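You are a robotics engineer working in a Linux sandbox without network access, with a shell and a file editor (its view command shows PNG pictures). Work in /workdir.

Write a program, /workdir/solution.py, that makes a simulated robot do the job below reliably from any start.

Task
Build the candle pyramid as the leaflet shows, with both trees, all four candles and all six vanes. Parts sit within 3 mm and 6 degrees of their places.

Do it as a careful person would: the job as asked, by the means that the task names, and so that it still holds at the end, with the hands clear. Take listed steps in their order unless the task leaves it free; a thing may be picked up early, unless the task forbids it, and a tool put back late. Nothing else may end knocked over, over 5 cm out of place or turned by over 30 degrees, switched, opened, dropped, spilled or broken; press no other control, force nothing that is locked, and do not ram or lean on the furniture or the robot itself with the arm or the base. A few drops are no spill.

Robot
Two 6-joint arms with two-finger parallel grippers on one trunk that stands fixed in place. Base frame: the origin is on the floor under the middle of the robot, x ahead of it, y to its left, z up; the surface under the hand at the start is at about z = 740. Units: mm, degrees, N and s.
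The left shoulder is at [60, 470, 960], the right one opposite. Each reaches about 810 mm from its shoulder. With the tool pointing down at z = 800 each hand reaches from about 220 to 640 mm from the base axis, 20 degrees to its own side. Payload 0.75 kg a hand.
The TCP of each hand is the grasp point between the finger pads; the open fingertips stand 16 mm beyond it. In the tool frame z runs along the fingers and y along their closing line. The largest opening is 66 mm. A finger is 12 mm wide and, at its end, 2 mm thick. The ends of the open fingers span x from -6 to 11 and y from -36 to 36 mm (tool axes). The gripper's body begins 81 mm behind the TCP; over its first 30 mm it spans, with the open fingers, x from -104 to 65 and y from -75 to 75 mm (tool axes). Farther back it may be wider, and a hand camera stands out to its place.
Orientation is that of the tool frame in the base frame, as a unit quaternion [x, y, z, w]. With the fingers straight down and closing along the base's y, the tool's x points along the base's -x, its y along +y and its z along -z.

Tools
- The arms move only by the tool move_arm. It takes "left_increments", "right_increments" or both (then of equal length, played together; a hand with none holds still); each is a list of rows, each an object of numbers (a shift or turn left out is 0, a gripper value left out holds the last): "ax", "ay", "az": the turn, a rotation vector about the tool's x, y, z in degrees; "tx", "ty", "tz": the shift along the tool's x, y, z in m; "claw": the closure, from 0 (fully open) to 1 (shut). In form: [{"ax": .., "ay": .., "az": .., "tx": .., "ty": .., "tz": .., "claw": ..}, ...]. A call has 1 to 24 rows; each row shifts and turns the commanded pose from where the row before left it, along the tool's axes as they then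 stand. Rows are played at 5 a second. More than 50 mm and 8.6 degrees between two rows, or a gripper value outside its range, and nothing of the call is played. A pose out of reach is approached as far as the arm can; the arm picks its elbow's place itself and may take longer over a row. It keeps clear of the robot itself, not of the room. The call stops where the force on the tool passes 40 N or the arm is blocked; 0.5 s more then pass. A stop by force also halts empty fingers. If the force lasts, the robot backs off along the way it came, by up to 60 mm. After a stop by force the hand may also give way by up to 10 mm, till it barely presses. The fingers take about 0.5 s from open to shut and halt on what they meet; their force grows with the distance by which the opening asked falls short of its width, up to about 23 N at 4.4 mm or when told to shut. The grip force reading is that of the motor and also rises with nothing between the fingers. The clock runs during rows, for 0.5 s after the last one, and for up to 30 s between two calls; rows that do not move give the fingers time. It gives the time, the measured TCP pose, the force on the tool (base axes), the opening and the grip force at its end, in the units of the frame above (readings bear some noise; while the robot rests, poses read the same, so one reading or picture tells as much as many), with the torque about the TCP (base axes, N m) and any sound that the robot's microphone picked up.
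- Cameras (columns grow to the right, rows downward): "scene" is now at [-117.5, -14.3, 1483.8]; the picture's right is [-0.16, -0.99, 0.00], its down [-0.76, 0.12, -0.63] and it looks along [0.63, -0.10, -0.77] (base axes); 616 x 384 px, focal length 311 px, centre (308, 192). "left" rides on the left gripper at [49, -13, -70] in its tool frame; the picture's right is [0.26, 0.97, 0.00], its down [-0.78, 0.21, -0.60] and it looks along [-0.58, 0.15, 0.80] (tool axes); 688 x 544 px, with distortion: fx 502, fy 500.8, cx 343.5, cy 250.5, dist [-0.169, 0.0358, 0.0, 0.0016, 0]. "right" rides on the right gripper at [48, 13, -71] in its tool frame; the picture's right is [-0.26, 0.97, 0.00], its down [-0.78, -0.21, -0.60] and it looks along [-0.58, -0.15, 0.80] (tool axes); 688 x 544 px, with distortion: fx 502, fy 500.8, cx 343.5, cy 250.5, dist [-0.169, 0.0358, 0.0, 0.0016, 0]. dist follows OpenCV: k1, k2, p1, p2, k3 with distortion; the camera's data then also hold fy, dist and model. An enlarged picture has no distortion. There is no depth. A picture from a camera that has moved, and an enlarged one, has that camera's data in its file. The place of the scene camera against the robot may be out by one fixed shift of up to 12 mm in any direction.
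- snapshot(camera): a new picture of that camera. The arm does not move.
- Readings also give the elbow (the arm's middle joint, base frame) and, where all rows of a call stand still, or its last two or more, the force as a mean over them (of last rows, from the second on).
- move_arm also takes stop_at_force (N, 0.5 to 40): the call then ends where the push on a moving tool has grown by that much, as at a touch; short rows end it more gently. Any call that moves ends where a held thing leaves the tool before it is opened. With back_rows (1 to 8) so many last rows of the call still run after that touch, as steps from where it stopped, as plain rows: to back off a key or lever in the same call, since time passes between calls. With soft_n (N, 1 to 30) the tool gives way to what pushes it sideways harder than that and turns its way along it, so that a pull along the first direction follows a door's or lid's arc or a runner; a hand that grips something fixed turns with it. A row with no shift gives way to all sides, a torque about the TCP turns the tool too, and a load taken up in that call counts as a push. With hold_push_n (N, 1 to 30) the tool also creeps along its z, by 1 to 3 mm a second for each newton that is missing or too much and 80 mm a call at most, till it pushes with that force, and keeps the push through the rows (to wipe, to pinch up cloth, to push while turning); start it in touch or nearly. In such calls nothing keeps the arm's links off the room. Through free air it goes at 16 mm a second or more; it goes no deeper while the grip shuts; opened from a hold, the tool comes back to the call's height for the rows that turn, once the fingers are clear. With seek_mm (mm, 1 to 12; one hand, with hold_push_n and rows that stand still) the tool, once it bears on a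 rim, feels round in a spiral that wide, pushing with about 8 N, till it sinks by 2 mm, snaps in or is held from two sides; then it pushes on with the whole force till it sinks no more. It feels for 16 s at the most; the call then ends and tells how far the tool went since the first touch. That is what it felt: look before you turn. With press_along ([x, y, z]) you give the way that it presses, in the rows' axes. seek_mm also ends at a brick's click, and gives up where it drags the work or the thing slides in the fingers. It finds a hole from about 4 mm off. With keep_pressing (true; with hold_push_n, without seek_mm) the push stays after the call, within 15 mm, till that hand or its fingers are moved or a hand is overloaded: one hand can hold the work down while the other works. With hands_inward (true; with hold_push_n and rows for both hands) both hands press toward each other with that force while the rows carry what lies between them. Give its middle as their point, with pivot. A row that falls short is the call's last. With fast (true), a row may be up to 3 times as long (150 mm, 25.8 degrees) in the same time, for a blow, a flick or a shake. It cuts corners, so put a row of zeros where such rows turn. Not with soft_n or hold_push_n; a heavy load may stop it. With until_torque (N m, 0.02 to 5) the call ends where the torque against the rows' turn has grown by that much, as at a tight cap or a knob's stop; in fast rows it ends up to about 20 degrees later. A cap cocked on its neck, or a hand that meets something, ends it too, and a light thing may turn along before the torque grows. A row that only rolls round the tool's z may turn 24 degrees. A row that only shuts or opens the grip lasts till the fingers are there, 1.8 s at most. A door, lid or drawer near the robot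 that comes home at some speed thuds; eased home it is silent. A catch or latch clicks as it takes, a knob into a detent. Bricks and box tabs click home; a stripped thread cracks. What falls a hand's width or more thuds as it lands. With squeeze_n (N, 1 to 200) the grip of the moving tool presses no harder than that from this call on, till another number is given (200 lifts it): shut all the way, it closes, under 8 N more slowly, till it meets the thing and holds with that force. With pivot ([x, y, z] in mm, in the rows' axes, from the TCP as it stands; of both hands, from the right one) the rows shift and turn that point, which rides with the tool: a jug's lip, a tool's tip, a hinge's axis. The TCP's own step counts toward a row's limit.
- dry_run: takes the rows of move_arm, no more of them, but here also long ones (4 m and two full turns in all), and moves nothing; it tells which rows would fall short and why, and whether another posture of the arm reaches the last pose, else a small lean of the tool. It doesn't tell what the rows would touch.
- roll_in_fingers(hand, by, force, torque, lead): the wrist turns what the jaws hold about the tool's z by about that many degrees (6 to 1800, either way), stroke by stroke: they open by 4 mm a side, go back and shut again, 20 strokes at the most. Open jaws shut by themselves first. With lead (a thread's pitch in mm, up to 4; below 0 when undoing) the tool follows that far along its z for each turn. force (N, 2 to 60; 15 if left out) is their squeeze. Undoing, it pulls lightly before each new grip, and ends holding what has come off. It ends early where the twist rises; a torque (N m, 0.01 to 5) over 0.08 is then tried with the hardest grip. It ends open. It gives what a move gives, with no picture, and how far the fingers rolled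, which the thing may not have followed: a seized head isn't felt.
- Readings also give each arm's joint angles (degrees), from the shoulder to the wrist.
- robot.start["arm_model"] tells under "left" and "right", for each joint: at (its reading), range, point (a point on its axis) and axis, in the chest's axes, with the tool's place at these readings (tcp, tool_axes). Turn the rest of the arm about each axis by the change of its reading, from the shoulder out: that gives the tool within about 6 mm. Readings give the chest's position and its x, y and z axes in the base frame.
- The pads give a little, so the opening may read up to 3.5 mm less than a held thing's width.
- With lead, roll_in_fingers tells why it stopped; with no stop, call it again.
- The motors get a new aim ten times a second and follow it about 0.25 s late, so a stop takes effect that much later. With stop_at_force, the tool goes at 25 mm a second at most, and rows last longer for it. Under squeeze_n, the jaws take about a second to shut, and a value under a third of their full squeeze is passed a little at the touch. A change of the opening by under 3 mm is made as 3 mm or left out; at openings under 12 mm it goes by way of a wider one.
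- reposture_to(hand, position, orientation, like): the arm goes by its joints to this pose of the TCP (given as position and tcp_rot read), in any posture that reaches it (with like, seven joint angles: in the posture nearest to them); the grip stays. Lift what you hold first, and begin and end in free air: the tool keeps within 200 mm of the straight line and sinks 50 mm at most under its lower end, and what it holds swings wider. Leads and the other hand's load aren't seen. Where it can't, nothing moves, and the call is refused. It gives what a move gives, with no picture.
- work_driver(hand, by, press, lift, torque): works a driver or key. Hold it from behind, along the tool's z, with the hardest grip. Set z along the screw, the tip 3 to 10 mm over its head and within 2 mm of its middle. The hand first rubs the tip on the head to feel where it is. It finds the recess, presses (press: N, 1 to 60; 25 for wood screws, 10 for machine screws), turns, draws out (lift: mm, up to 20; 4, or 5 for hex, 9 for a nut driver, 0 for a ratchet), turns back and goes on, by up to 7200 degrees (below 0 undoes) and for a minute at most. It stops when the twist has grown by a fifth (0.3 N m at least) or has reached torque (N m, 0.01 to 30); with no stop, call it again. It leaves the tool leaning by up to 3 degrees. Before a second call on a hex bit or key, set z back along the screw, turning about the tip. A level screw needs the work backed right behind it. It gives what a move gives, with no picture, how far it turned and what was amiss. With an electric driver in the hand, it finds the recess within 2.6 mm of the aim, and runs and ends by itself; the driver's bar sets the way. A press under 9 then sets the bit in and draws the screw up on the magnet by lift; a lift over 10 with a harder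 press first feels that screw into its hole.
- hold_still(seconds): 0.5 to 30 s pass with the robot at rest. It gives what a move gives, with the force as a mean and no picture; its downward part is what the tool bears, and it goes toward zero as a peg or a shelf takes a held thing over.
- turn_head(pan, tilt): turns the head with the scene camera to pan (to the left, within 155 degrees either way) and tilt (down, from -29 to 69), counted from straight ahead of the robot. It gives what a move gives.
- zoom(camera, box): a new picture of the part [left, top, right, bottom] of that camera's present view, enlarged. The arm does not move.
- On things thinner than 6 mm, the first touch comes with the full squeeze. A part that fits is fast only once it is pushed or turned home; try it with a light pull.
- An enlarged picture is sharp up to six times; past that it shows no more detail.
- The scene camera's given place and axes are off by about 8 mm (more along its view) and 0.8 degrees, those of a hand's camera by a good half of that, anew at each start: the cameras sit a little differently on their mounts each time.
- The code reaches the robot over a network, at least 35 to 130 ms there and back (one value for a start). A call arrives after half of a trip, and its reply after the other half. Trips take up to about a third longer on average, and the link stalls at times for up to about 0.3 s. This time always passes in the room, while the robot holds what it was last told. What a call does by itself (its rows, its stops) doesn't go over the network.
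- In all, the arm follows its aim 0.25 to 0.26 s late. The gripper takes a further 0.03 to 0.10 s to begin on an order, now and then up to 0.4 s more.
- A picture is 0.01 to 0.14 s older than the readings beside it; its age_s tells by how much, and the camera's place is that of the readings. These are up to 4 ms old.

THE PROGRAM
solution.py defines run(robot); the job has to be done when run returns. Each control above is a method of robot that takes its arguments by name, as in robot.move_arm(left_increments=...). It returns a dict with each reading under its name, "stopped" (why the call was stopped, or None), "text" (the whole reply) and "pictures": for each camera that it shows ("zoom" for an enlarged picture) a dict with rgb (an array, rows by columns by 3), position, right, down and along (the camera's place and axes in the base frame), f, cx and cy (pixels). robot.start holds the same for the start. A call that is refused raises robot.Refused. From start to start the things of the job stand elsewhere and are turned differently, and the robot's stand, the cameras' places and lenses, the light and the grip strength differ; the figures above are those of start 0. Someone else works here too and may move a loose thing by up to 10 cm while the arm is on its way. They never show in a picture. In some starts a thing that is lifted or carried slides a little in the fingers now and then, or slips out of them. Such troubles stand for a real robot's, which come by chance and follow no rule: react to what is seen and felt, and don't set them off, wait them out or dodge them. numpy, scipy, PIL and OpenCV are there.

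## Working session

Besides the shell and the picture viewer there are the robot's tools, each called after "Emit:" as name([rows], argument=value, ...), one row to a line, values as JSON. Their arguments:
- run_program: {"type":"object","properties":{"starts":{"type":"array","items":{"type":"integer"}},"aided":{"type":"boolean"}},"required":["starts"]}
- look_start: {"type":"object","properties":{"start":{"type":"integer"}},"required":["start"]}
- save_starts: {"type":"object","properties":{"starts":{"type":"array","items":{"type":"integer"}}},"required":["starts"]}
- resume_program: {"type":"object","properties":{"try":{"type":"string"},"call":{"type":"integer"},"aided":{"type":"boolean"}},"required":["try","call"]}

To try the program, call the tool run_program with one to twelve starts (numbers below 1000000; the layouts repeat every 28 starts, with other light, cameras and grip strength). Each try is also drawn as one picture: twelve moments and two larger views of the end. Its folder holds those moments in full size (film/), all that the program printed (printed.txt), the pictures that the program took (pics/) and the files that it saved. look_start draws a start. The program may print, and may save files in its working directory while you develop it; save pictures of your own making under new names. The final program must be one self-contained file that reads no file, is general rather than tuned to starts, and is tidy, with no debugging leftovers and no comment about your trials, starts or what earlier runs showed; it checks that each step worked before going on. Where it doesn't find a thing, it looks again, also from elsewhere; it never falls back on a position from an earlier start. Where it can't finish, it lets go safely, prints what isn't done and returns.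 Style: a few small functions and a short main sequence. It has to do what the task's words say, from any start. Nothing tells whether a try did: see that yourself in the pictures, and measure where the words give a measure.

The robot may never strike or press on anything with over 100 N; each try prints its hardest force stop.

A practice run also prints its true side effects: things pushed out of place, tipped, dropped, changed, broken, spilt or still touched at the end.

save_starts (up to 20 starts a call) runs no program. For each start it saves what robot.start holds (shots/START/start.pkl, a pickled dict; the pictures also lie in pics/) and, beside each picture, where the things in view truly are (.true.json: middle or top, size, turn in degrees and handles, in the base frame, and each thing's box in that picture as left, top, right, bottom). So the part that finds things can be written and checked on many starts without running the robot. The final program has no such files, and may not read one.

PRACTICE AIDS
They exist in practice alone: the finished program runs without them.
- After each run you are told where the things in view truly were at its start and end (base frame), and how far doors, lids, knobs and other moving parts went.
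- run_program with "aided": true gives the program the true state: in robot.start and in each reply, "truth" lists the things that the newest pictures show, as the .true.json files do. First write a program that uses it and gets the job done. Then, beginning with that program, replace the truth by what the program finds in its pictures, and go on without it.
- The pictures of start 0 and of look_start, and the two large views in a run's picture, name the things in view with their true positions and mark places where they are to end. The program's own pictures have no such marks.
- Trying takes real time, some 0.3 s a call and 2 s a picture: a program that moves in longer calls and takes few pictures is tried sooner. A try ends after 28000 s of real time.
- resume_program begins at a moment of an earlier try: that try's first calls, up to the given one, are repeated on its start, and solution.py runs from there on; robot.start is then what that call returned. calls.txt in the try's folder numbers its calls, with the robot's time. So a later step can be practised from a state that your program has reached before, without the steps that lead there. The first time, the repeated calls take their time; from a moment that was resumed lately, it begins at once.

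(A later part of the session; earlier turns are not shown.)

```bash
cd /workdir; cat src/h_world.py src/i_find.py
```

```text
# ---------------------------------------------------------------- the world as the cameras see it

TABLE_COLOUR = np.array([68.0, 104.0, 95.0])
FLAT = spread([8, 8, 0.6], [0.15, 0.15, 3])
FACING = turn("z", np.arange(-120, -59, 4))
LANDMARKS = "base", "rack", "tray", "candle", "post", "shaft"


def table_gain(rgb):
    """What a camera's colours must be multiplied by so that the table has its true colour, if it is in view."""
    pixels = rgb[::3, ::3].reshape(-1, 3).astype(float)
    light, red, blue = tones(pixels).T
    table = (light > 3.9) & (red < -0.2) & (red > -0.75) & (blue < 0.12) & (blue > -0.35)
    return TABLE_COLOUR / np.median(pixels[table], 0) if table.mean() > 0.06 else None


class World:
    """The robot and all that it knows of the things on the table."""

    def __init__(self, robot):
        self.robot, reply = robot, robot.turn_head(pan=0, tilt=50)
        self.arms = [Arm(robot, side, reply, self.shoot(side)) for side in SIDES]
        self.arms[0].other, self.arms[1].other = self.arms[::-1]
        self.view = self.shoot("scene")
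        self.head = Frame(camera_pose(self.view))
        self.gains = {name: [] for name in ("scene", *SIDES)}
        self.trunk, self.things, self.top = Body("trunk", SHAPES["trunk"], np.eye(4)), [], None
        for arm in self.arms:
            arm.follow([arm.joints - [0, 10, 0, 0, 0, 0], arm.rest])

    def shoot(self, camera):
        return self.robot.snapshot(camera=camera)["pictures"][camera]

    def add(self, name, pose, parent=None):
        self.things.append(Body(name, SHAPES[name], pose, parent))
        return self.things[-1]

    def forget(self, part):
        self.things = [thing for thing in self.things if not thing.rides_on(part)]

    def riders(self, body):
        return [thing for thing in self.things if thing.rides_on(body)]

    def all(self, *names):
        return [thing for thing in self.things if thing.name in names]

    def loose(self, *names):
        return [part for part in self.all(*names) if part.seat is None and all(part is not arm.load for arm in self.arms)]

    def holders(self):
        return [arm for arm in self.arms if arm.load is not None]

    def one(self, name):
        return self.all(name)[0]

    def fixed(self, *left_out):
        return [thing for thing in self.things if thing not in left_out] + [self.trunk]

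    def obstacles(self, arm):
        return self.fixed(arm.load) + arm.other.stance.bodies

    def develop(self, name, shot, camera, wide=True):
        gain = table_gain(shot["rgb"]) if wide and len(self.gains[name]) < 9 else None
        self.gains[name] += [] if gain is None else [gain]
        return Picture(shot, camera, np.median(self.gains[name] or [np.ones(3)], 0),
                       [body for arm in self.arms for body in (arm.stance.gripper if name == arm.side else arm.stance.bodies)])

    def hand_picture(self, arm):
        return self.develop(arm.side, self.shoot(arm.side), arm.stance.camera)

    def zoom(self, middle, f):
        """An enlarged shot of the scene camera round a direction, given as its slopes."""
        size = np.array(self.view["rgb"].shape[1::-1])
        half = size / 2 * max(self.view["f"] / f, 1 / 6)
        centre = np.clip(np.array([self.view["cx"], self.view["cy"]]) + self.view["f"] * np.array(middle), half, size - half)
        return self.robot.zoom(camera="scene", box=np.rint([*centre - half, *centre + half]).astype(int).tolist())["pictures"]["zoom"]

    def scene_picture(self, point, height):
        """A picture of the scene camera that shows so many mm round a point."""
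        seen = carry(inverse(self.head.pose), point)
        shot = self.zoom(seen[:2] / seen[2], len(self.view["rgb"]) * np.linalg.norm(seen) / height)
        return self.develop("scene", shot, Frame(inverse(camera_pose(self.view)) @ camera_pose(shot), self.head), False)

    def survey(self):
        """A sharp picture of the whole table, put together from enlarged ones."""
        def lens(f, cx, cy, **_):
            return np.array([[f, 0, cx - 0.5], [0, f, cy - 0.5], [0, 0, 1]])

        whole = dict(f=1100.0, cx=1090.0, cy=370.0, rgb=np.zeros((720, 2180, 3), np.uint8))
        tiles = [self.zoom((u, v), 1250) for u in (-0.7, -0.235, 0.235, 0.7) for v in (-0.16, 0.13)]
        for shot in [self.shoot("scene"), *tiles]:
            warp = lens(**shot) @ (inverse(camera_pose(shot)) @ camera_pose(self.view))[:3, :3] @ np.linalg.inv(lens(**whole))
            cv2.warpPerspective(shot["rgb"], warp, (2180, 720), whole["rgb"], cv2.INTER_LINEAR | cv2.WARP_INVERSE_MAP,
                                cv2.BORDER_TRANSPARENT)
        return self.develop("scene", whole, self.head)

    def travel(self, arm, joints, margin=25.0):
        path = route(arm, arm.joints, joints, burden(arm), self.obstacles(arm), margin)
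        arm.stance.drift = np.zeros(6)
        arm.follow(path, stride=42.0 if arm.load is None else 28.0)
        arm.check_load()

    def back_off(self, arm):
        """Draws a hand that is close to something straight up or back, whichever gives it more room."""
        steps = np.linspace(0, 45, 6)
        ways = np.stack([shift(z=steps) @ arm.pose, arm.pose @ shift(z=-steps)])
        rooms = gaps(self.obstacles(arm), ways, burden(arm)) - 100 * np.isnan(arm.joints_at(ways)).any(-1)
        if rooms[0, 0] < 12:
            arm.line(ways[np.argmax(rooms.sum(1) + [20 * (arm.load is not None), 0]), -1], stride=5.0, free=False)

    def park(self, arm):
        if np.abs(arm.rest - arm.joints).max() > 6:
            self.travel(arm, arm.rest)


def table_top(picture):
    """The outline of the table."""
    table = cv2.morphologyEx(np.uint8(picture.chances()[..., FLOOR] > 0.5), cv2.MORPH_OPEN, np.ones((7, 7)))
    contour = max(cv2.findContours(table, cv2.RETR_EXTERNAL, cv2.CHAIN_APPROX_SIMPLE)[0], key=cv2.contourArea)
    return ConvexHull(picture.on_level(cv2.convexHull(contour)[:, 0], TABLE)[:, :2]).equations


def find_fixture(world, search, name, turns):
    """Finds one of the large things that stand flat on the table."""
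    body = Body(name, SHAPES[name], np.eye(4))
    found = []
    for seed in search.seeds(body.solids[0].material, 45, 3):
        found += search.poses(body, turns, np.r_[seed[:2], TABLE], 150, 1)
    if not found:
        raise Trouble(f"the {name} is not in sight")
    return found


def set_down(world, picture, name, pose):
    body = world.add(name, pose)
    return agreement(fit([picture], [body], world.things, [Loose(body, FLAT)], (14, 8, 4, 2)))[0]


def find_fixtures(world, picture):
    """Finds the base, the leaflet and the two boards, with the parts that stand in the rack's holders."""
    world.top = table_top(picture)
    search = Search(picture, [], 3, world.top)
    for name, turns in (("base", turn("z", np.arange(0, 180, 4))), ("leaflet", FACING)):
        set_down(world, picture, name, best(find_fixture(world, search, name, turns))[1])
        search.explain(world.things[-1])
    boards = [(score, pose, name) for name in ("rack", "tray") for score, pose in find_fixture(world, search, name, FACING)]
    pairs = [(a, b) for a in boards for b in boards
             if a[2] == "rack" and b[2] == "tray" and np.linalg.norm(a[1][:3, 3] - b[1][:3, 3]) > 240]
    if not pairs:
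        raise Trouble("the boards are not in sight")
    for _, pose, name in max(pairs, key=lambda pair: pair[0][0] + pair[1][0]):
        set_down(world, picture, name, pose)
    rack, = world.all("rack")
    for name, holders in (("candle", CANDLE_HOLDERS), ("post", POST_HOLDERS), ("shaft", [SHAFT_HOLDER])):
        for at in holders:
            world.add(name, shift(*at, 8.0), rack).sure = True


def absorb_view(world, calibration):
    """Takes a picture with a hand whose place is still in doubt, and improves the arm's calibration with it."""
    arm, first, landmarks = calibration.arm, len(calibration.stances) < 3, world.all(*LANDMARKS)
    picture, stance = world.hand_picture(arm), arm.stance
    outlines = [Outline(picture, body, world.things) for body in landmarks if in_view(picture, body)]
    stance.camera.pose = nudged(stance.camera.pose, line_up(picture, outlines, *((75, 7) if first else (30, 2)))[0])
    loose = Loose(stance.camera, spread(15, 3))
    share, count = agreement(fit([picture], landmarks, world.things, [loose], (12, 8, 4, 2)))
    if share > 0.45 and count > 60:
        calibration.add(stance, stance.camera.pose, np.r_[1.5, 1.5, 1.5, 0.25, 0.25, 0.25] + loose.doubt)
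        return [picture]
    stance.update()
    return []


def look_around(world, calibration):
    """Looks at the base and the nearer board from many sides."""
    arm, (base,), pictures, used = calibration.arm, world.all("base"), [], [calibration.arm.joints]
    board = min(world.all("rack", "tray"), key=lambda body: np.linalg.norm(body.centre - arm.true.shoulder[:3, 3]))
    between = (base.centre + board.centre) / 2
    for point in [base.centre, between, base.centre, board.centre, between] * 3:
        choices = viewpoints(arm, point, 330, world.obstacles(arm), 70 if len(pictures) < 3 else 45)
        if len(choices) and len(pictures) < 9:
            novelty = np.linalg.norm((choices[:, None] - used) * [1, 1.5, 1.5, 1, 1, 0.5], axis=2).min(1)
            used.append(choices[np.argmax(novelty)])
            world.travel(arm, used[-1], 45)
            pictures += absorb_view(world, calibration)
    world.park(arm)
    if len(pictures) < 4:
        raise Trouble(f"the {arm.side} camera does not see the base")
    return pictures


def reconcile(world, calibrations, pictures):
    """Fits both arms, the scene camera and the fixtures to all pictures, trusting the arms' model more and more."""
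    drifts = []
    for calibration in calibrations:
        for stance, (camera, _) in calibration.stances.items():
            drifts.append(Drift(stance, None))
            drifts[-1].move(offset(camera @ inverse(stance.camera.local), stance.pose))
    unknowns = [*calibrations, *drifts, Loose(world.head, spread(12, 1)),
                *(Loose(body, FLAT) for body in world.all("base", "rack", "tray"))]
    for looseness, width in ((4, 18), (4, 10), (1.5, 6), (0.6, 4), (0.25, 3), (0.25, 2)):
        for drift in drifts:
            drift.covariance = spread(looseness, looseness / 5)
        outlines = fit(pictures, world.all(*LANDMARKS), world.things, unknowns, [width])
    return agreement(outlines)[0]


def calibrate(world, survey):
    """Learns where the hands and the cameras truly are."""
    calibrations = [Calibration(arm) for arm in world.arms]
    return reconcile(world, calibrations, [survey] + [p for each in calibrations for p in look_around(world, each)])


# ---------------------------------------------------------------- finding loose parts

COUNTS = {name: len(seats) for name, (_, seats, _) in STEPS.items()}
# For each part: its telling material, the size of that patch, and the least area in mm2 that it must explain.
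LOOKS = {"turntable": (WHITE, 25, 1500), "hub": (WOOD, 14, 700), "beam": (RED, 12, 900), "tree": (GREEN, 8, 200),
         "vane": (PALE, 12, 450), "candle": (RED, 7, 150), "post": (WOOD, 9, 400), "shaft": (PALE, 7, 300)}
# Turns of a part that change its silhouette only a little.
LOOKALIKES = {"turntable": turn("z", np.arange(12, 180, 12)), "hub": turn("z", np.arange(10, 60, 10)),
              "beam": shift(z=6) @ turn("x", [-40, -20, 20, 40]) @ shift(z=-6),
              "vane": shift(z=6.6) @ turn("x", [-30, 30, 180]) @ shift(z=-6.6)}


def attitudes(name):
    """Turns that cover the ways in which a part may stand or lie."""
    if name == "vane":
        return chain(turn("z", np.arange(0, 360, 12)), turn("y", [-22, 0, 22]), turn("x", np.arange(13, 360, 30)))
    if name == "beam":
        return chain(turn("z", np.arange(0, 180, 5)), turn("x", [0, 45, 90, 135]))
    return np.r_[turn("y", [0, 180]), chain(turn("z", np.arange(0, 360, 12)), turn("y", [15, 50, 90, 115]))]


def guesses(search, body, seeds, count):
    """Likely poses of a body near some seeds, with the area that each explains."""
    axes = "xyz" if body.name in ("vane", "beam") else "xy"
    return [search.polish(body, pose, axes) for seed in seeds
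            for _, pose in search.poses(body, attitudes(body.name), seed, 0.7 * body.radius, count)]


def find_parts(world, picture, name, count):
    """Adds up to so many parts of a kind to the world, where the picture shows something unexplained."""
    if not count:
        return []
    material, size, least = LOOKS[name]
    search, body = Search(picture, world.things + picture.grippers, 2, world.top), Body(name, SHAPES[name], np.eye(4))
    found, poses = [], []
    for _ in range(2):
        if len(found) < count:
            poses += [pose for _, pose in guesses(search, body, search.seeds(material, size, count - len(found) + 3), 2)]
        while poses and len(found) < count:
            area, pose = best(search.match(body, pose, 4) for pose in poses)
            if area < least:
                break
            found.append(world.add(name, pose))
            search.explain(found[-1])
            print(f"   found {name} area {area:.0f} at {found[-1].centre.round()} tilt {angle_between(pose[:3, 2], UP):.0f}")  #D
    return found


def triangulate(searches, body, pose, reach):
    """The pose shifted to where the sight lines of its best matches in several pictures meet."""
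    centre = carry(pose, body.middle)
    normal, push = 0.01 * np.eye(3), np.zeros(3)
    for search in searches:
        area, matched = search.match(body, pose, reach)
        if area > LOOKS[body.name][2] / 3:
            there = carry(matched, body.middle)
            sight = unit(there - search.picture.camera.position)
            across = np.eye(3) - np.outer(sight, sight)
            normal, push = normal + across, push + across @ (there - centre)
    return shift(*np.linalg.solve(normal, push)) @ pose


def merit(searches, body, outlines):
    """How well a body explains the pictures, by the area that it covers and the edges that it follows."""
    total = sum(search.match(body, body.pose, 0)[0] for search in searches) / 8
    for outline in outlines:
        share, hits = agreement([outline])
        total += outline.spacing * (hits - 0.5 * (hits / share - hits if hits else np.sum(~outline.hidden)))
    return total


def searches_for(world, part, pictures):
    others = [thing for thing in world.things if thing is not part]
    return [Search(p, others + p.grippers, max(1, round(p.scale(part.centre) * 1.4))) for p in pictures if in_view(p, part)]


def try_pose(world, part, pose, searches, looseness):
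    """Fits a part to the pictures from one pose on; gives the merit, the share of agreeing edges and the pose."""
    part.pose = pose
    outlines = fit([search.picture for search in searches], [part], world.things, [Loose(part, looseness)], (8, 5, 3, 2))
    return merit(searches, part, outlines), agreement(outlines)[0], part.pose


def identify(world, part, pictures):
    """Finds the pose of a part that lies about where it was thought to, whichever way up; gives how sure that is."""
    searches, poses = searches_for(world, part, pictures), [part.pose]
    for search in searches:
        eye = search.picture.camera.position
        ray = unit(part.centre - eye)[None]
        poses += [pose for _, pose in guesses(search, part, eye + ray * cast(search.grounds, eye, ray)[0], 4)]
    poses = [triangulate(searches, part, triangulate(searches, part, pose, 25), 8) for pose in poses]
    tried = [try_pose(world, part, pose, searches, spread(8, 12)) for pose in poses]
    tried += [try_pose(world, part, best(tried)[2] @ twist, searches, spread(8, 12)) for twist in LOOKALIKES.get(part.name, ())]
    score, share, part.pose = best(tried)
    rival = max((other for other, _, pose in tried if apart(part, pose, part.pose) > 12), default=0)
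    print(f"   identify {part.name} share {share:.2f} merit {score:.0f}/{rival:.0f} at {part.centre.round(1)} tilt {angle_between(part.pose[:3, 2], UP):.0f}")  #D
    return share * (0.8 if rival > 0.93 * score else 1)
```

```bash
cd /workdir; cat src/j_plan.py
```

```text
# ---------------------------------------------------------------- choosing grips

STANDOFF, LIFT, HOVER, PASSING = 50.0, 35.0, 18.0, 3.0
ROUND = turn("z", np.arange(0, 360, 15))
EITHER_WAY = turn("z", [0, 180])


def round_grips(height, leans, bearings=0, depths=0):
    """Grips across a round section, with the hand leaning from its axis."""
    return chain(turn("z", bearings), shift(z=height), turn("y", 180 - np.array(leans)), shift(z=depths), EITHER_WAY)


def flat_grips(places, tips, leans):
    """Grips on two faces, with the fingertips at some height along the z of each place."""
    leans = np.array(leans)
    heights = tips + 15.5 * np.cos(np.radians(leans)) + 2.5 * np.abs(np.sin(np.radians(leans)))
    return chain(places, shift(z=heights) @ turn("y", 180 - leans), EITHER_WAY @ shift(-3.5))


def grip_families(name):
    """The turns that leave a part the same, and its grips as poses of the hand, width and drawback."""
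    leans, steep = np.arange(0, 121, 15), np.arange(-60, 61, 15)
    if name == "turntable":
        rims = chain(turn("z", np.arange(0, 180, 30)), shift(52, 0, 3) @ turn("y", 90) @ turn("z", 90))
        return EITHER_WAY, [(round_grips(37, leans[:6], np.arange(0, 180, 15)), 22, 0),
                            (flat_grips(rims, -22, [-30, 0, 30]), 6, 1)]
    if name == "hub":
        rims = chain(turn("z", [0, 30]), shift(29, 0, 12.5) @ turn("y", 90) @ turn("z", 90))
        return ROUND[::4], [(round_grips(41.5, leans[:3], [0, 15, 30, 45]), 17.8, 0),
                            (round_grips(38.5, leans[3:6], [0, 15, 30, 45]), 17.8, 0),
                            (flat_grips(rims, -17, [-30, 0, 30]), 25, 1), (round_grips(6, [135, 160, 180], [0, 30]), 58, 2)]
    if name == "beam":
        return chain(EITHER_WAY, shift(z=6) @ turn("x", [0, 180]) @ shift(z=-6)), [
            (flat_grips(shift(x), tips, angles), 25.6, (x / 80) ** 3 + tips / 8) for tips in (0.5, 3, 5.5)
            for x, angles in ((0, steep), (25, steep), (50, steep), (72, steep[:5]), (84, [-38, -49, -60]))]
    if name == "vane":
        blade = shift(z=6.6) @ turn("x", 28 + 90)
        return np.eye(4)[None], [
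            *((flat_grips(shift(x, 0, 6.6) @ turn("x", [roll, roll + 180]), tips, steep), width, 0.6 + tips / 12)
              for roll, width in ((0, 11.8), (90, 13.2)) for x in (4, 11, 19) for tips in (-7, -3.5, -1)),
            *((chain(blade @ shift(80), turn("y", np.arange(150, 391, 20)), shift(z=-depth), EITHER_WAY), 2.7, depth / 30)
              for depth in (2, 14))]
    sections = {"tree": [(18, 28, 0), (47, 18, 1.5), (6, 20, 1)],
                "candle": [(10, 13.8, 0.2), (24, 13.8, 0.2), (42, 13.8, 0), (56, 13.8, 0.1)],
                "post": [(10.5, 19.4, 0.3), (88, 19.4, 0)],
                "shaft": [(35, 12, 0.2), (65, 12, 0.1), (96, 12, 0), (114, 8, 0.4)]}
    return ROUND, [(round_grips(height, angles, 0, depth), width, drawback + (depth / 12) ** 2)
                   for height, width, drawback in sections[name]
                   for angles, depth in ((leans, 0), (leans[:5], -6), (leans[3:], -11.5))]


def askew(grips):
    """Ways to pinch the end of the beam at an angle, so that it swings about a corner into line with the pads.

    Each is the number of a grip, the beam's swing, the width to open for and the drawback.
    """
    for k, grip in enumerate(grips):
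        x, _, z = carry(grip, [3.5, 0, 15.5])
        for angle in (-36, -29, -22, -15, 15, 22, 29, 36) if x > 70 else ():
            side, slope = np.sign(angle), np.tan(np.radians(abs(angle)))
            span = 25.6 * np.hypot(1, slope) + (90 - x) * slope
            if span < WIDEST - 7 and z + (90 - x) * (-grip[2, 2] - 0.35) < 14 - 3 * slope:
                yield k, shift(90, -12.8 * side) @ turn("z", angle) @ shift(-90, side * span / 2), span, 0.5 + 3 * slope


def crowding(room, least):
    """The cost of coming so near to something."""
    return np.where(room > least, 2.5 * np.maximum(1 - (room - least) / 8, 0) ** 3, np.inf)


@functools.cache
class Grips:
    """All ways to hold a kind of part, as poses of the hand in the part's frame."""

    def __init__(self, name):
        self.symmetries, families = grip_families(name)
        poses = np.vstack([family[0] for family in families])
        widths, drawbacks = (np.concatenate([np.full(len(f[0]), f[k], float) for f in families]) for k in (1, 2))
        part, back = [Body(name, SHAPES[name], np.eye(4))], shift(z=-np.arange(0, 50, 8.0))[:, None]
        fits = gaps(part, poses, hand_balls(widths), 2, -np.inf) > -0.4
        fits &= gaps(part, poses @ back, hand_balls(widths + 8), 3, -np.inf).min(0) > 1.5
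        slant = angle_between(carry(poses, [(49, 0, -70)])[:, 0] - part[0].middle, UP)
        drawbacks += 1.5 * np.maximum(1 - slant / 36, 0) * (name in ("tree", "candle", "post", "shaft"))
        self.poses, self.widths, self.drawbacks = poses[fits], widths[fits], drawbacks[fits]
        self.turned = self.symmetries[:, None] @ self.poses
        ways_in = [(k, np.eye(4), width, 0.0) for k, width in enumerate(self.widths)]
        self.ways_in = [np.array(column) for column in zip(*ways_in, *(askew(self.poses) if name == "beam" else ()))]

    def passing_from(self, grip, width):
        """For each turn and grip, the cost of taking the part so from a hand that holds it."""
        takers = inverse(grip) @ self.turned
        cost = np.where(takers[..., 2, 2] < 0.5, PASSING + 2 * np.maximum(takers[..., 2, 2], 0) + self.drawbacks, np.inf)
        cost[np.linalg.norm(takers[..., :3, 3], axis=-1) < 18] = np.inf
        ok = np.isfinite(cost)
        balls = hand_balls(np.broadcast_to(self.widths + 12, ok.shape)[ok])
        room = gaps(gripper_bodies(width + 10), takers[ok], balls, 30, -np.inf)
        cost[ok] += crowding(room / 2.5, 1.5)
        return cost

    def passing(self):
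        return np.array([self.passing_from(grip, width).min(0) for grip, width in zip(self.poses, self.widths)])


def glare(arm, hands):
    """The cost of a hand's camera looking up into the light."""
    return np.maximum(hands[..., 2, :3] @ arm.mount[:3, 2] + 0.5, 0)


def station(arm, hands, widths, rise, obstacles, extra=0.0):
    """The cost of gripping or letting go at each pose of the hand, and the best opening for it.

    Of the poses that differ only in their first index, the dearer ones are not checked and are given up.
    """
    stops = np.stack([hands, hands @ shift(z=-18), hands @ shift(z=-STANDOFF), shift(z=rise / 2) @ hands, shift(z=rise) @ hands])
    joints = arm.true.joints_for(stops)
    least, widths = 2 * awkwardness(joints).max(0) + 3 * glare(arm, hands) + extra, np.broadcast_to(widths, hands.shape[:-2])
    costs, openings, ranks = np.full(least.shape, np.inf), np.zeros(least.shape), least.argsort(0).argsort(0)
    for batch in range(14):
        for margin, drawback in ((16, 0), (8, 0.7)):
            due = (ranks >= 2 ** batch - 1) & (ranks < 2 ** (batch + 1) - 1) & (least + drawback < costs.min(0) - 0.05)
            if due.any():
                opening = np.minimum(widths[due] + margin, WIDEST)
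                cost = least[due] + drawback + crowding(room_at(arm, joints[:, due], hand_balls(opening), obstacles, 9).min(0), 0.8)
                openings[due], costs[due] = np.where(cost < costs[due], opening, openings[due]), np.minimum(cost, costs[due])
    return costs, openings


def placing(world, arm, part, seats, grips, widths):
    """For each seat and turn of the part, and each grip, the cost of setting it in and the opening to let go with."""
    hands = chain([seat.pose for seat in seats], Grips(part.name).symmetries)[:, None] @ grips
    eyes, feet = (inverse(hands) @ world.head.pose)[..., :3, 3], inverse(grips)[..., :3, 3]
    hidden = screened(gripper_bodies(WIDEST)[:1], feet, eyes)
    leverage = np.sum(grips[..., :2, 3] ** 2, -1) / 36 ** 2
    return station(arm, hands, widths, STEPS[part.name][2] + HOVER, world.fixed(part), 0.6 * hidden + leverage)


def onward_costs(world, part, seats):
    """For each arm and grip, the cost of getting the part into a seat: directly, then with ever more passes."""
    grips = Grips(part.name)
    costs = {arm: placing(world, arm, part, seats, grips.poses, grips.widths)[0].min(0) for arm in world.arms}
    while True:
        yield costs
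        costs = {arm: np.minimum(costs[arm], (grips.passing + costs[arm.other]).min(1)) for arm in world.arms}


def pick_plan(world, parts, seats):
    """The cheapest way to pick up one of some parts: its cost, the part, the arm, the hand's pose on the part before
    and after it shuts, the grip's width and the opening.
    """
    grips, plans = Grips(parts[0].name), []
    numbers, swings, spans, drawbacks = grips.ways_in
    hands = chain(grips.symmetries, swings @ grips.poses[numbers])
    for passes, onward in zip(range(3), onward_costs(world, parts[0], seats)):
        for part, arm in itertools.product(parts, world.arms):
            extra = np.resize(drawbacks + (grips.drawbacks + onward[arm])[numbers], len(hands))
            cost, openings = station(arm, part.pose @ hands, np.resize(spans, len(hands)), LIFT, world.fixed(part), extra)
            k = cost.argmin()
            at = k // len(numbers), numbers[k % len(numbers)]
            plans.append((cost[k], part, arm, hands[k], grips.turned[at], grips.widths[at[1]], openings[k]))
        if cheapest(plans)[0] < PASSING * (passes + 1):
            break
    return cheapest(plans)


def place_plan(world, arm, seats):
    """The cheapest way to set the held part in: its cost, the seat, the part's turn in it and the opening."""
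    cost, openings = placing(world, arm, arm.load, seats, inverse(arm.load.local), arm.opening + 1.5)
    k, turns = cost.argmin(), Grips(arm.load.name).symmetries
    return cost[k, 0], seats[k // len(turns)], turns[k % len(turns)], openings[k, 0]


def meetings(world, giver):
    """Poses of a hand for passing its part on, well over the table and the things on it, with the cost of each."""
    places = shift(*np.meshgrid([300, 360, 420, 480], [-240, -160, -80, 0, 80, 160, 240], TABLE + np.array([130, 200, 270])))
    hands = places.reshape(-1, 1, 4, 4) @ np.eye(4)[None].repeat(500, 0)
    hands[..., :3, :3] = Rotation.random(hands[..., 0, 0].size, 0).as_matrix().reshape(hands[..., :3, :3].shape)
    joints = giver.true.joints_for(np.stack([hands, hands @ shift(z=-STANDOFF)]))
    cost = awkwardness(joints).max(0) + np.abs(joints[0] - giver.joints).mean(-1) / 150 + glare(giver, hands)
    hands, joints, cost = hands[cost < 1.2], joints[:, cost < 1.2], cost[cost < 1.2]
    under = carry(hands, giver.load.local[:3, 3])[:, 0]
    cost += (under[:, 2] - TABLE) / 400 + np.maximum(1 - inset(world.top, under) / 120, 0)
    cost += np.maximum(1 - np.linalg.norm((under - world.one("base").position)[:, :2], axis=1) / 200, 0)
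    return hands, joints, cost


def clear_meeting(world, giver, mine, theirs, opening):
    """Whether both arms have room at these joint angles."""
    bodies = Stance(giver, mine[0] - giver.errors, giver.opening).bodies
    return (room_at(giver, mine, burden(giver, 16), world.fixed(giver.load), 35).min() >= 35
            and room_at(giver.other, theirs, hand_balls(opening), world.fixed(giver.load), 35).min() >= 35
            and room_at(giver.other, theirs, hand_balls(opening), bodies[3:], 35).min() >= 35)


def pass_plan(world, giver, onward, limit):
    """The cheapest way under a limit to pass the held part on: its cost, the giver's joints, the new grip, its width."""
    part, taker, grips, plans = giver.load, giver.other, Grips(giver.load.name), []
    costs = grips.passing_from(inverse(part.local), giver.opening + 1.5) + onward[taker]
    choices = [np.unravel_index(k, costs.shape) for k in np.argsort(costs, None)[:25] if costs.flat[k] < limit]
    hands, mine, efforts = meetings(world, giver) if choices else [None] * 3
    for at in choices:
        grip, width = grips.turned[at], grips.widths[at[1]]
        theirs = taker.true.joints_for(hands @ part.local @ grip @ shift(z=[0, -STANDOFF])[:, None])
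        cost = costs[at] + (efforts + awkwardness(theirs).max(0) + glare(taker, hands @ part.local @ grip)) / 2
        for k in np.argsort(cost)[:40]:
            if cost[k] < min(limit, cheapest(plans)[0]) and clear_meeting(world, giver, mine[:, k], theirs[:, k], width + 14):
                plans.append((cost[k], mine[0, k], grip, width))
    return cheapest(plans)


def hook_plan(world, part):
    """The cheapest way to draw a part nearer with shut fingertips set behind it: its cost, the arm, its pose, the pull."""
    arm = min(world.arms, key=lambda arm: np.linalg.norm(part.centre - arm.true.shoulder[:3, 3]))
    outward = shift(*part.centre[:2], TABLE) @ turn("z", heading(part.centre - arm.true.shoulder[:3, 3]))
    span, plans = np.arange(-part.radius - 30, part.radius + 35, 5), []
    tips = chain(outward, shift(*np.meshgrid(span, span, np.arange(3, 28, 3))))
    tips = tips[gaps([part], tips, np.zeros((1, 4))) > 2.5]
    for aside in (-7, 7):
        tips = tips[gaps([part], tips, np.array([(-x, aside, 5, 0) for x in range(10, 36, 5)])) < 0]
    leans = chain(turn("z", np.arange(-40, 41, 20)), turn("y", 180 - np.array([15, 28, 40, 50])), EITHER_WAY @ shift(-3.5, 0, -16))
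    for length in (25, 40, 55):
        free = tips[gaps(world.fixed(part), tips, np.array([(-x, 0, 0, 0) for x in range(0, length + 36, 5)])) > 1.5]
        hands, pull = chain(free, leans), -length * outward[:3, 0]
        hands = hands[np.abs(gaps([part], hands, hand_balls(0)[HAND_BALLS[:, 2] > -15], 5, -np.inf) - 2) < 1.5]
        joints = arm.true.joints_for(shift(*np.array([LIFT * UP, 0 * UP, pull / 2, pull, pull + LIFT * UP]).T)[:, None] @ hands)
        cost = awkwardness(joints).max(0) + carry(hands, [3.5, 0, 16])[:, 0] @ (outward[:3, 0] + 4 * UP) / 30 - length / 15
        some = np.argsort(cost)[:min(1500, np.isfinite(cost).sum())]
        cost = cost[some] + crowding(room_at(arm, joints[:, some], hand_balls(0), world.fixed(part)).min(0), 0.8)
        plans += [(cost.min(), arm, hands[some[cost.argmin()]], pull)] if len(some) else []
    return cheapest(plans)


def aside_plan(world, arm):
    """The cheapest way to lay the held part on a free piece of the table: its cost, the hand's pose, the opening."""
    part, spots = arm.load, chain(shift(*np.meshgrid(range(260, 661, 40), range(-640, 641, 40), TABLE + 20)))
    spots = spots[(inset(world.top, spots[:, :3, 3]) > part.radius + 25)]
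    room = gaps(world.fixed(part), spots, np.zeros((1, 4)), part.radius + 40, -np.inf)
    spots = spots[np.argsort(np.abs(np.linalg.norm((spots - arm.true.shoulder)[:, :2, 3], axis=1) - 430) / 4 - room)[:6]]
    turns = chain(ROUND[::2], turn("y", [0, 90, 180, 270]), turn("z", np.arange(0, 360, 30)), shift(*-part.middle))
    heights = 3 - carry(turns, part.corners)[..., 2].min(1)
    hands = chain(spots, shift(z=heights - 20) @ turns, inverse(part.local))
    toppling = np.resize(heights / 15 * (turns[:, 2, 2] < 0.9), len(hands))
    cost, openings = station(arm, hands, arm.opening + 1.5, LIFT, world.fixed(part), toppling)
    return cost.min(), hands[cost.argmin()], openings[cost.argmin()]
```

```bash
cd /workdir; cat src/k_look.py
```

```text
# ---------------------------------------------------------------- looking closely

IN_FINGERS = spread([2.5, 0.5, 2.5], [1.2, 6, 1.2])
SLIPS = chain(shift(np.arange(-10, 11, 5)), shift(z=np.arange(-5, 21, 5)), turn("y", np.arange(-96, 97, 8)))
ON_CARRIER = spread([1, 1, 0.2], [0.4, 0.4, 4])
IN_SEAT = spread([1.5, 1.5, 3], [2, 2, 4])


def zoom_on(world, part):
    return world.scene_picture(part.centre, 3.2 * part.radius + 60)


def look_at(world, point, distance, earlier=(), left_out=None):
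    """A picture of a point by a free hand, from a side that the earlier pictures did not see."""
    sides, options = np.array([world.head.position] + [picture.camera.position for picture in earlier]) - point, []
    busy = [body for arm in world.holders() for body in arm.stance.bodies]
    for arm in (arm for arm in world.arms if arm.load is None):
        joints = viewpoints(arm, point, distance, world.fixed() + busy, 55 if busy else 30)
        eyes = (arm.true.tool(joints) @ arm.mount)[:, :3, 3]
        cost = awkwardness(joints) + np.abs(joints - arm.joints).mean(1) / 60 + np.linalg.norm(point - arm.true.shoulder[:3, 3]) / 150
        cost += 3 * screened(world.fixed(left_out) + busy, point, eyes)
        cost -= angle_between((eyes - point)[:, None], sides).min(1, initial=55) / 20
        options += [(cost.min(), arm, joints[cost.argmin()])] if len(cost) else []
    if not options:
        return []
    _, arm, joints = cheapest(options)
    if not busy:
        world.park(arm.other)
    world.travel(arm, joints)
    arm.open_to(WIDEST)
    return [world.hand_picture(arm)]


def watch(world, arm, point):
    """Brings the free hand's camera to bear on a point of the part that the other hand holds."""
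    look_at(world, point, 220, [world.hand_picture(arm)], arm.load)


def locate(world, part):
    """Looks at a loose part from several sides till its pose is sure, and forgets it if it isn't there."""
    part.views = [zoom_on(world, part)]
    for _ in range(3):
        part.views += look_at(world, part.centre, 240, part.views, part)
        share = identify(world, part, part.views)
        show(world, "locate_" + part.name, part.views, part)  #D
        part.sure = share > 0.72
        if part.sure or share < 0.25:
            break
    if share < 0.45:
        world.forget(part)


def share_shown(world, pictures, bodies):
    """How much of some bodies' outlines the pictures show right where they are thought to be, and that many points."""
    outlines = [Outline(picture, body, world.things) for picture in pictures for body in bodies if in_view(picture, body)]
    for outline in outlines:
        outline.measure(3)
    return agreement(outlines)


def follow_fixture(world, picture, body):
    """Finds the base or a board again if it was moved, with all that it carries."""
    riders = world.riders(body)
    if share_shown(world, [picture], riders)[0] < 0.4:
        search = Search(picture, world.fixed(*riders)[:-1], 3, world.top)
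        tried = [(share_shown(world, [picture], riders)[1] * 1.3, body.pose)]
        for _, body.pose in search.poses(body, body.pose @ turn("z", np.arange(-40, 41, 4)), body.position, 150, 3):
            tried.append((agreement(fit([picture], riders, world.things, [Loose(body, FLAT)], (14, 8, 4, 2)))[1], body.pose))
        print(f"   fixture {body.name} {[round(t[0]) for t in tried]} moved {offset(best(tried)[1], tried[0][1]).round(1)}")  #D
        body.pose = best(tried)[1]


def take_stock(world):
    """Looks the table over: follows the fixtures, forgets parts that are gone and finds those that are missing."""
    for arm in world.arms:
        world.park(arm)
    picture = world.survey()
    for body in world.all("base", "rack", "tray"):
        follow_fixture(world, picture, body)
    for part in world.loose(*STEPS):
        area = Search(picture, world.fixed(part)[:-1], 2).match(part, part.pose, 2)[0]
        share = share_shown(world, [picture], [part])[0]
        print(f"   stock {part.name} area {area:.0f} share {share:.2f} at {part.centre.round()}") if share < 0.4 and part.sure else 0  #D
        part.sure &= share > 0.2
        if area < LOOKS[part.name][2] / 2 and share < 0.4:
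            world.forget(part)
            print(f"   gone {part.name} {area:.0f} {share:.2f} at {part.centre.round()}")  #D
    for name in LOOKS:
        find_parts(world, picture, name, COUNTS[name] - len(world.all(name)))
    show(world, "stock", [picture])  #D


def hunt(world, name):
    """Searches the table with the hands' cameras for a part that the scene camera does not find."""
    spots = [np.array([x, y, TABLE]) for x in (320, 480, 640) for y in (-600, -400, -200, 0, 200, 400, 600)]
    for spot in sorted(spots, key=lambda spot: np.linalg.norm(spot - world.one("base").position)):
        for picture in look_at(world, spot, 330) if inset(world.top, spot) > 0 else ():
            if find_parts(world, picture, name, 1):
                return
    raise Trouble(f"no {name} is in sight")


def in_fingers(arm, looseness):
    """The covariance of the held part's pose: it may slide and swivel between the pads."""
    spin = lever(arm.load.position - arm.stance.position) @ block_diag(*[arm.pose[:3, :3]] * 2)
    return looseness ** 2 * spin @ IN_FINGERS @ spin.T


def check_grip(world, arm, pictures, looseness=1.0):
    """Measures how the part sits in the fingers, searching more widely if it has slid."""
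    part, before = arm.load, arm.load.local
    arm.check_load()
    share = agreement(fit(pictures, [part], world.things, [Loose(part, in_fingers(arm, looseness))], (16, 9, 5, 3)))[0]
    if share < 0.65:
        searches = searches_for(world, part, pictures)
        slid = sorted(arm.pose @ SLIPS @ before, key=lambda pose: -sum(search.match(part, pose, 0)[0] for search in searches))
        poses = [part.pose, arm.pose @ before, *slid[:5]]
        _, share, part.pose = best([try_pose(world, part, pose, searches, in_fingers(arm, 1)) for pose in poses])
    print(f"   in hand share {share:.2f} moved {offset(part.local @ inverse(before), np.eye(4)).round(1)} opening {arm.opening}")  #D
    show(world, "grip_" + part.name, pictures, part)  #D
    if share < 0.4:
        part.local = before
        raise Trouble(f"the {part.name} is not in the hand as it should be")


def follow_spin(world, carrier, pictures):
    """Finds how far the turntable or the hub has spun, with all that it carries."""
    riders, home, tried = world.riders(carrier), carrier.pose, []
    for angle in (0, -8, 8, -16, 16, -24, 24) if carrier.name in ("turntable", "hub") else ():
        carrier.pose = home @ turn("z", angle)
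        hits = agreement(fit(pictures, riders, world.things, [Loose(carrier, ON_CARRIER)], (12, 5)))[1]
        tried.append((hits - abs(angle) / 2, carrier.pose))
        carrier.pose = best(tried)[1]


def close_views(world, arm, point):
    """Pictures of a point by a hand, the scene camera and the other hand if near, and the unknowns for their errors."""
    pictures = [world.hand_picture(arm), world.scene_picture(point, 230)]
    errors = [Drift(arm.stance, spread(0.8, 0.12)), Loose(pictures[1].camera, spread(0.01, 0.08))]
    x, y, z = carry(inverse(arm.other.stance.camera.pose), point)
    if 2.5 * np.hypot(x, y) < z < 300:
        return pictures + [world.hand_picture(arm.other)], errors + [Drift(arm.other.stance, spread(0.8, 0.12))]
    return pictures, errors


def aim(world, arm, seat):
    """Measures the held part against the thing that carries its seat."""
    part, carrier = arm.load, seat.parent
    before, was = arm.load.local, seat.pose  #D
    pictures, errors = close_views(world, arm, (part.centre + seat.position) / 2)
    looseness = 0.35 if len(pictures) < 3 else 1.0
    check_grip(world, arm, pictures, looseness)
    follow_spin(world, carrier, pictures)
    unknowns = [Loose(part, in_fingers(arm, looseness)), Loose(carrier, ON_CARRIER), *errors]
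    pyramid = world.riders(world.one("base"))
    share = agreement([o for o in fit(pictures, [part] + pyramid, world.things, unknowns, (12, 6, 3)) if o.body is not part])[0]
    if share < 0.3:
        raise Trouble("the pyramid is not where it was")
    outlines = fit(pictures, [part, carrier] + world.all("post") * (part.name == "beam"), world.things, unknowns, (3, 2))
    show(world, "aim_" + part.name, pictures, part)  #D
    print(f"   aim all {share:.2f} share {agreement(outlines, part)[0]:.2f} carrier {agreement(outlines, carrier)[0]:.2f} in hand {offset(part.local @ inverse(before), np.eye(4)).round(1)} seat {offset(seat.pose, was).round(1)} drift {arm.stance.drift.round(1)}")  #D


def sits(part, seat):
    """Whether a part is in a seat, one way round or another; if so it is noted as seated."""
    spin = min(Grips(part.name).symmetries, key=lambda spin: np.abs(part.pose @ spin - seat.pose)[:3, :3].sum())
    off = offset(part.pose @ spin, seat.pose)
    if np.linalg.norm(off[:3]) < 2.6 and np.linalg.norm(off[3:5]) < 5.5 and (abs(off[5]) < 9 or part.name in ("turntable", "hub")):
        part.ride_on(seat.parent)
        part.seat = seat
    else:
        part.ride_on(None)
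        part.seat, part.sure = None, False
    return part.seat is seat


def confirm(world, arm, part, seat):
    """Checks that a part which was let go of sits in its seat."""
    part.parent, part.local = seat.parent, seat.local
    pictures, errors = close_views(world, arm, part.centre)
    follow_spin(world, seat.parent, pictures)
    follow_spin(world, part, pictures)
    unknowns = [Loose(part, IN_SEAT), Loose(seat.parent, ON_CARRIER), *errors]
    share = agreement(fit(pictures, world.riders(world.one("base")), world.things, unknowns, (14, 7, 3, 2)), part)[0]
    show(world, "seated_" + part.name, pictures, part)  #D
    print(f"   after release share {share:.2f} off seat {offset(part.pose, seat.pose).round(1)}")  #D
    if share < 0.5 or not sits(part, seat):
        part.ride_on(None)
        raise Trouble(f"the {part.name} does not seem to sit in its place")


def inspect(world):
    """Looks at the pyramid from several sides; gives whether all parts are still in their seats."""
    base, pictures = world.one("base"), []
    for _ in range(3):
        pictures += look_at(world, base.position + 90 * UP, 330, pictures)
    errors = [Drift(picture.camera.parent, spread(0.8, 0.12)) for picture in pictures]
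    pictures.append(world.scene_picture(base.position + 90 * UP, 380))
    for name in ("turntable", "hub"):
        follow_spin(world, world.one(name), pictures)
    fit(pictures, world.riders(base), world.things, [*errors, Loose(pictures[-1].camera, spread(0.01, 0.08))], (8, 4, 2))
    for part in world.all(*STEPS):
        share, hits = agreement(fit(pictures, [part], world.things, [Loose(part, IN_SEAT)], (6, 3, 2)))
        print(f"   inspect {part.name} share {share:.2f} hits {hits} off {offset(part.pose, part.seat.pose).round(1)}")  #D
        if share < 0.3 or not sits(part, part.seat):
            part.seat, part.sure = None, False
    show(world, "inspect", pictures)  #D
    return not world.loose(*STEPS)
```

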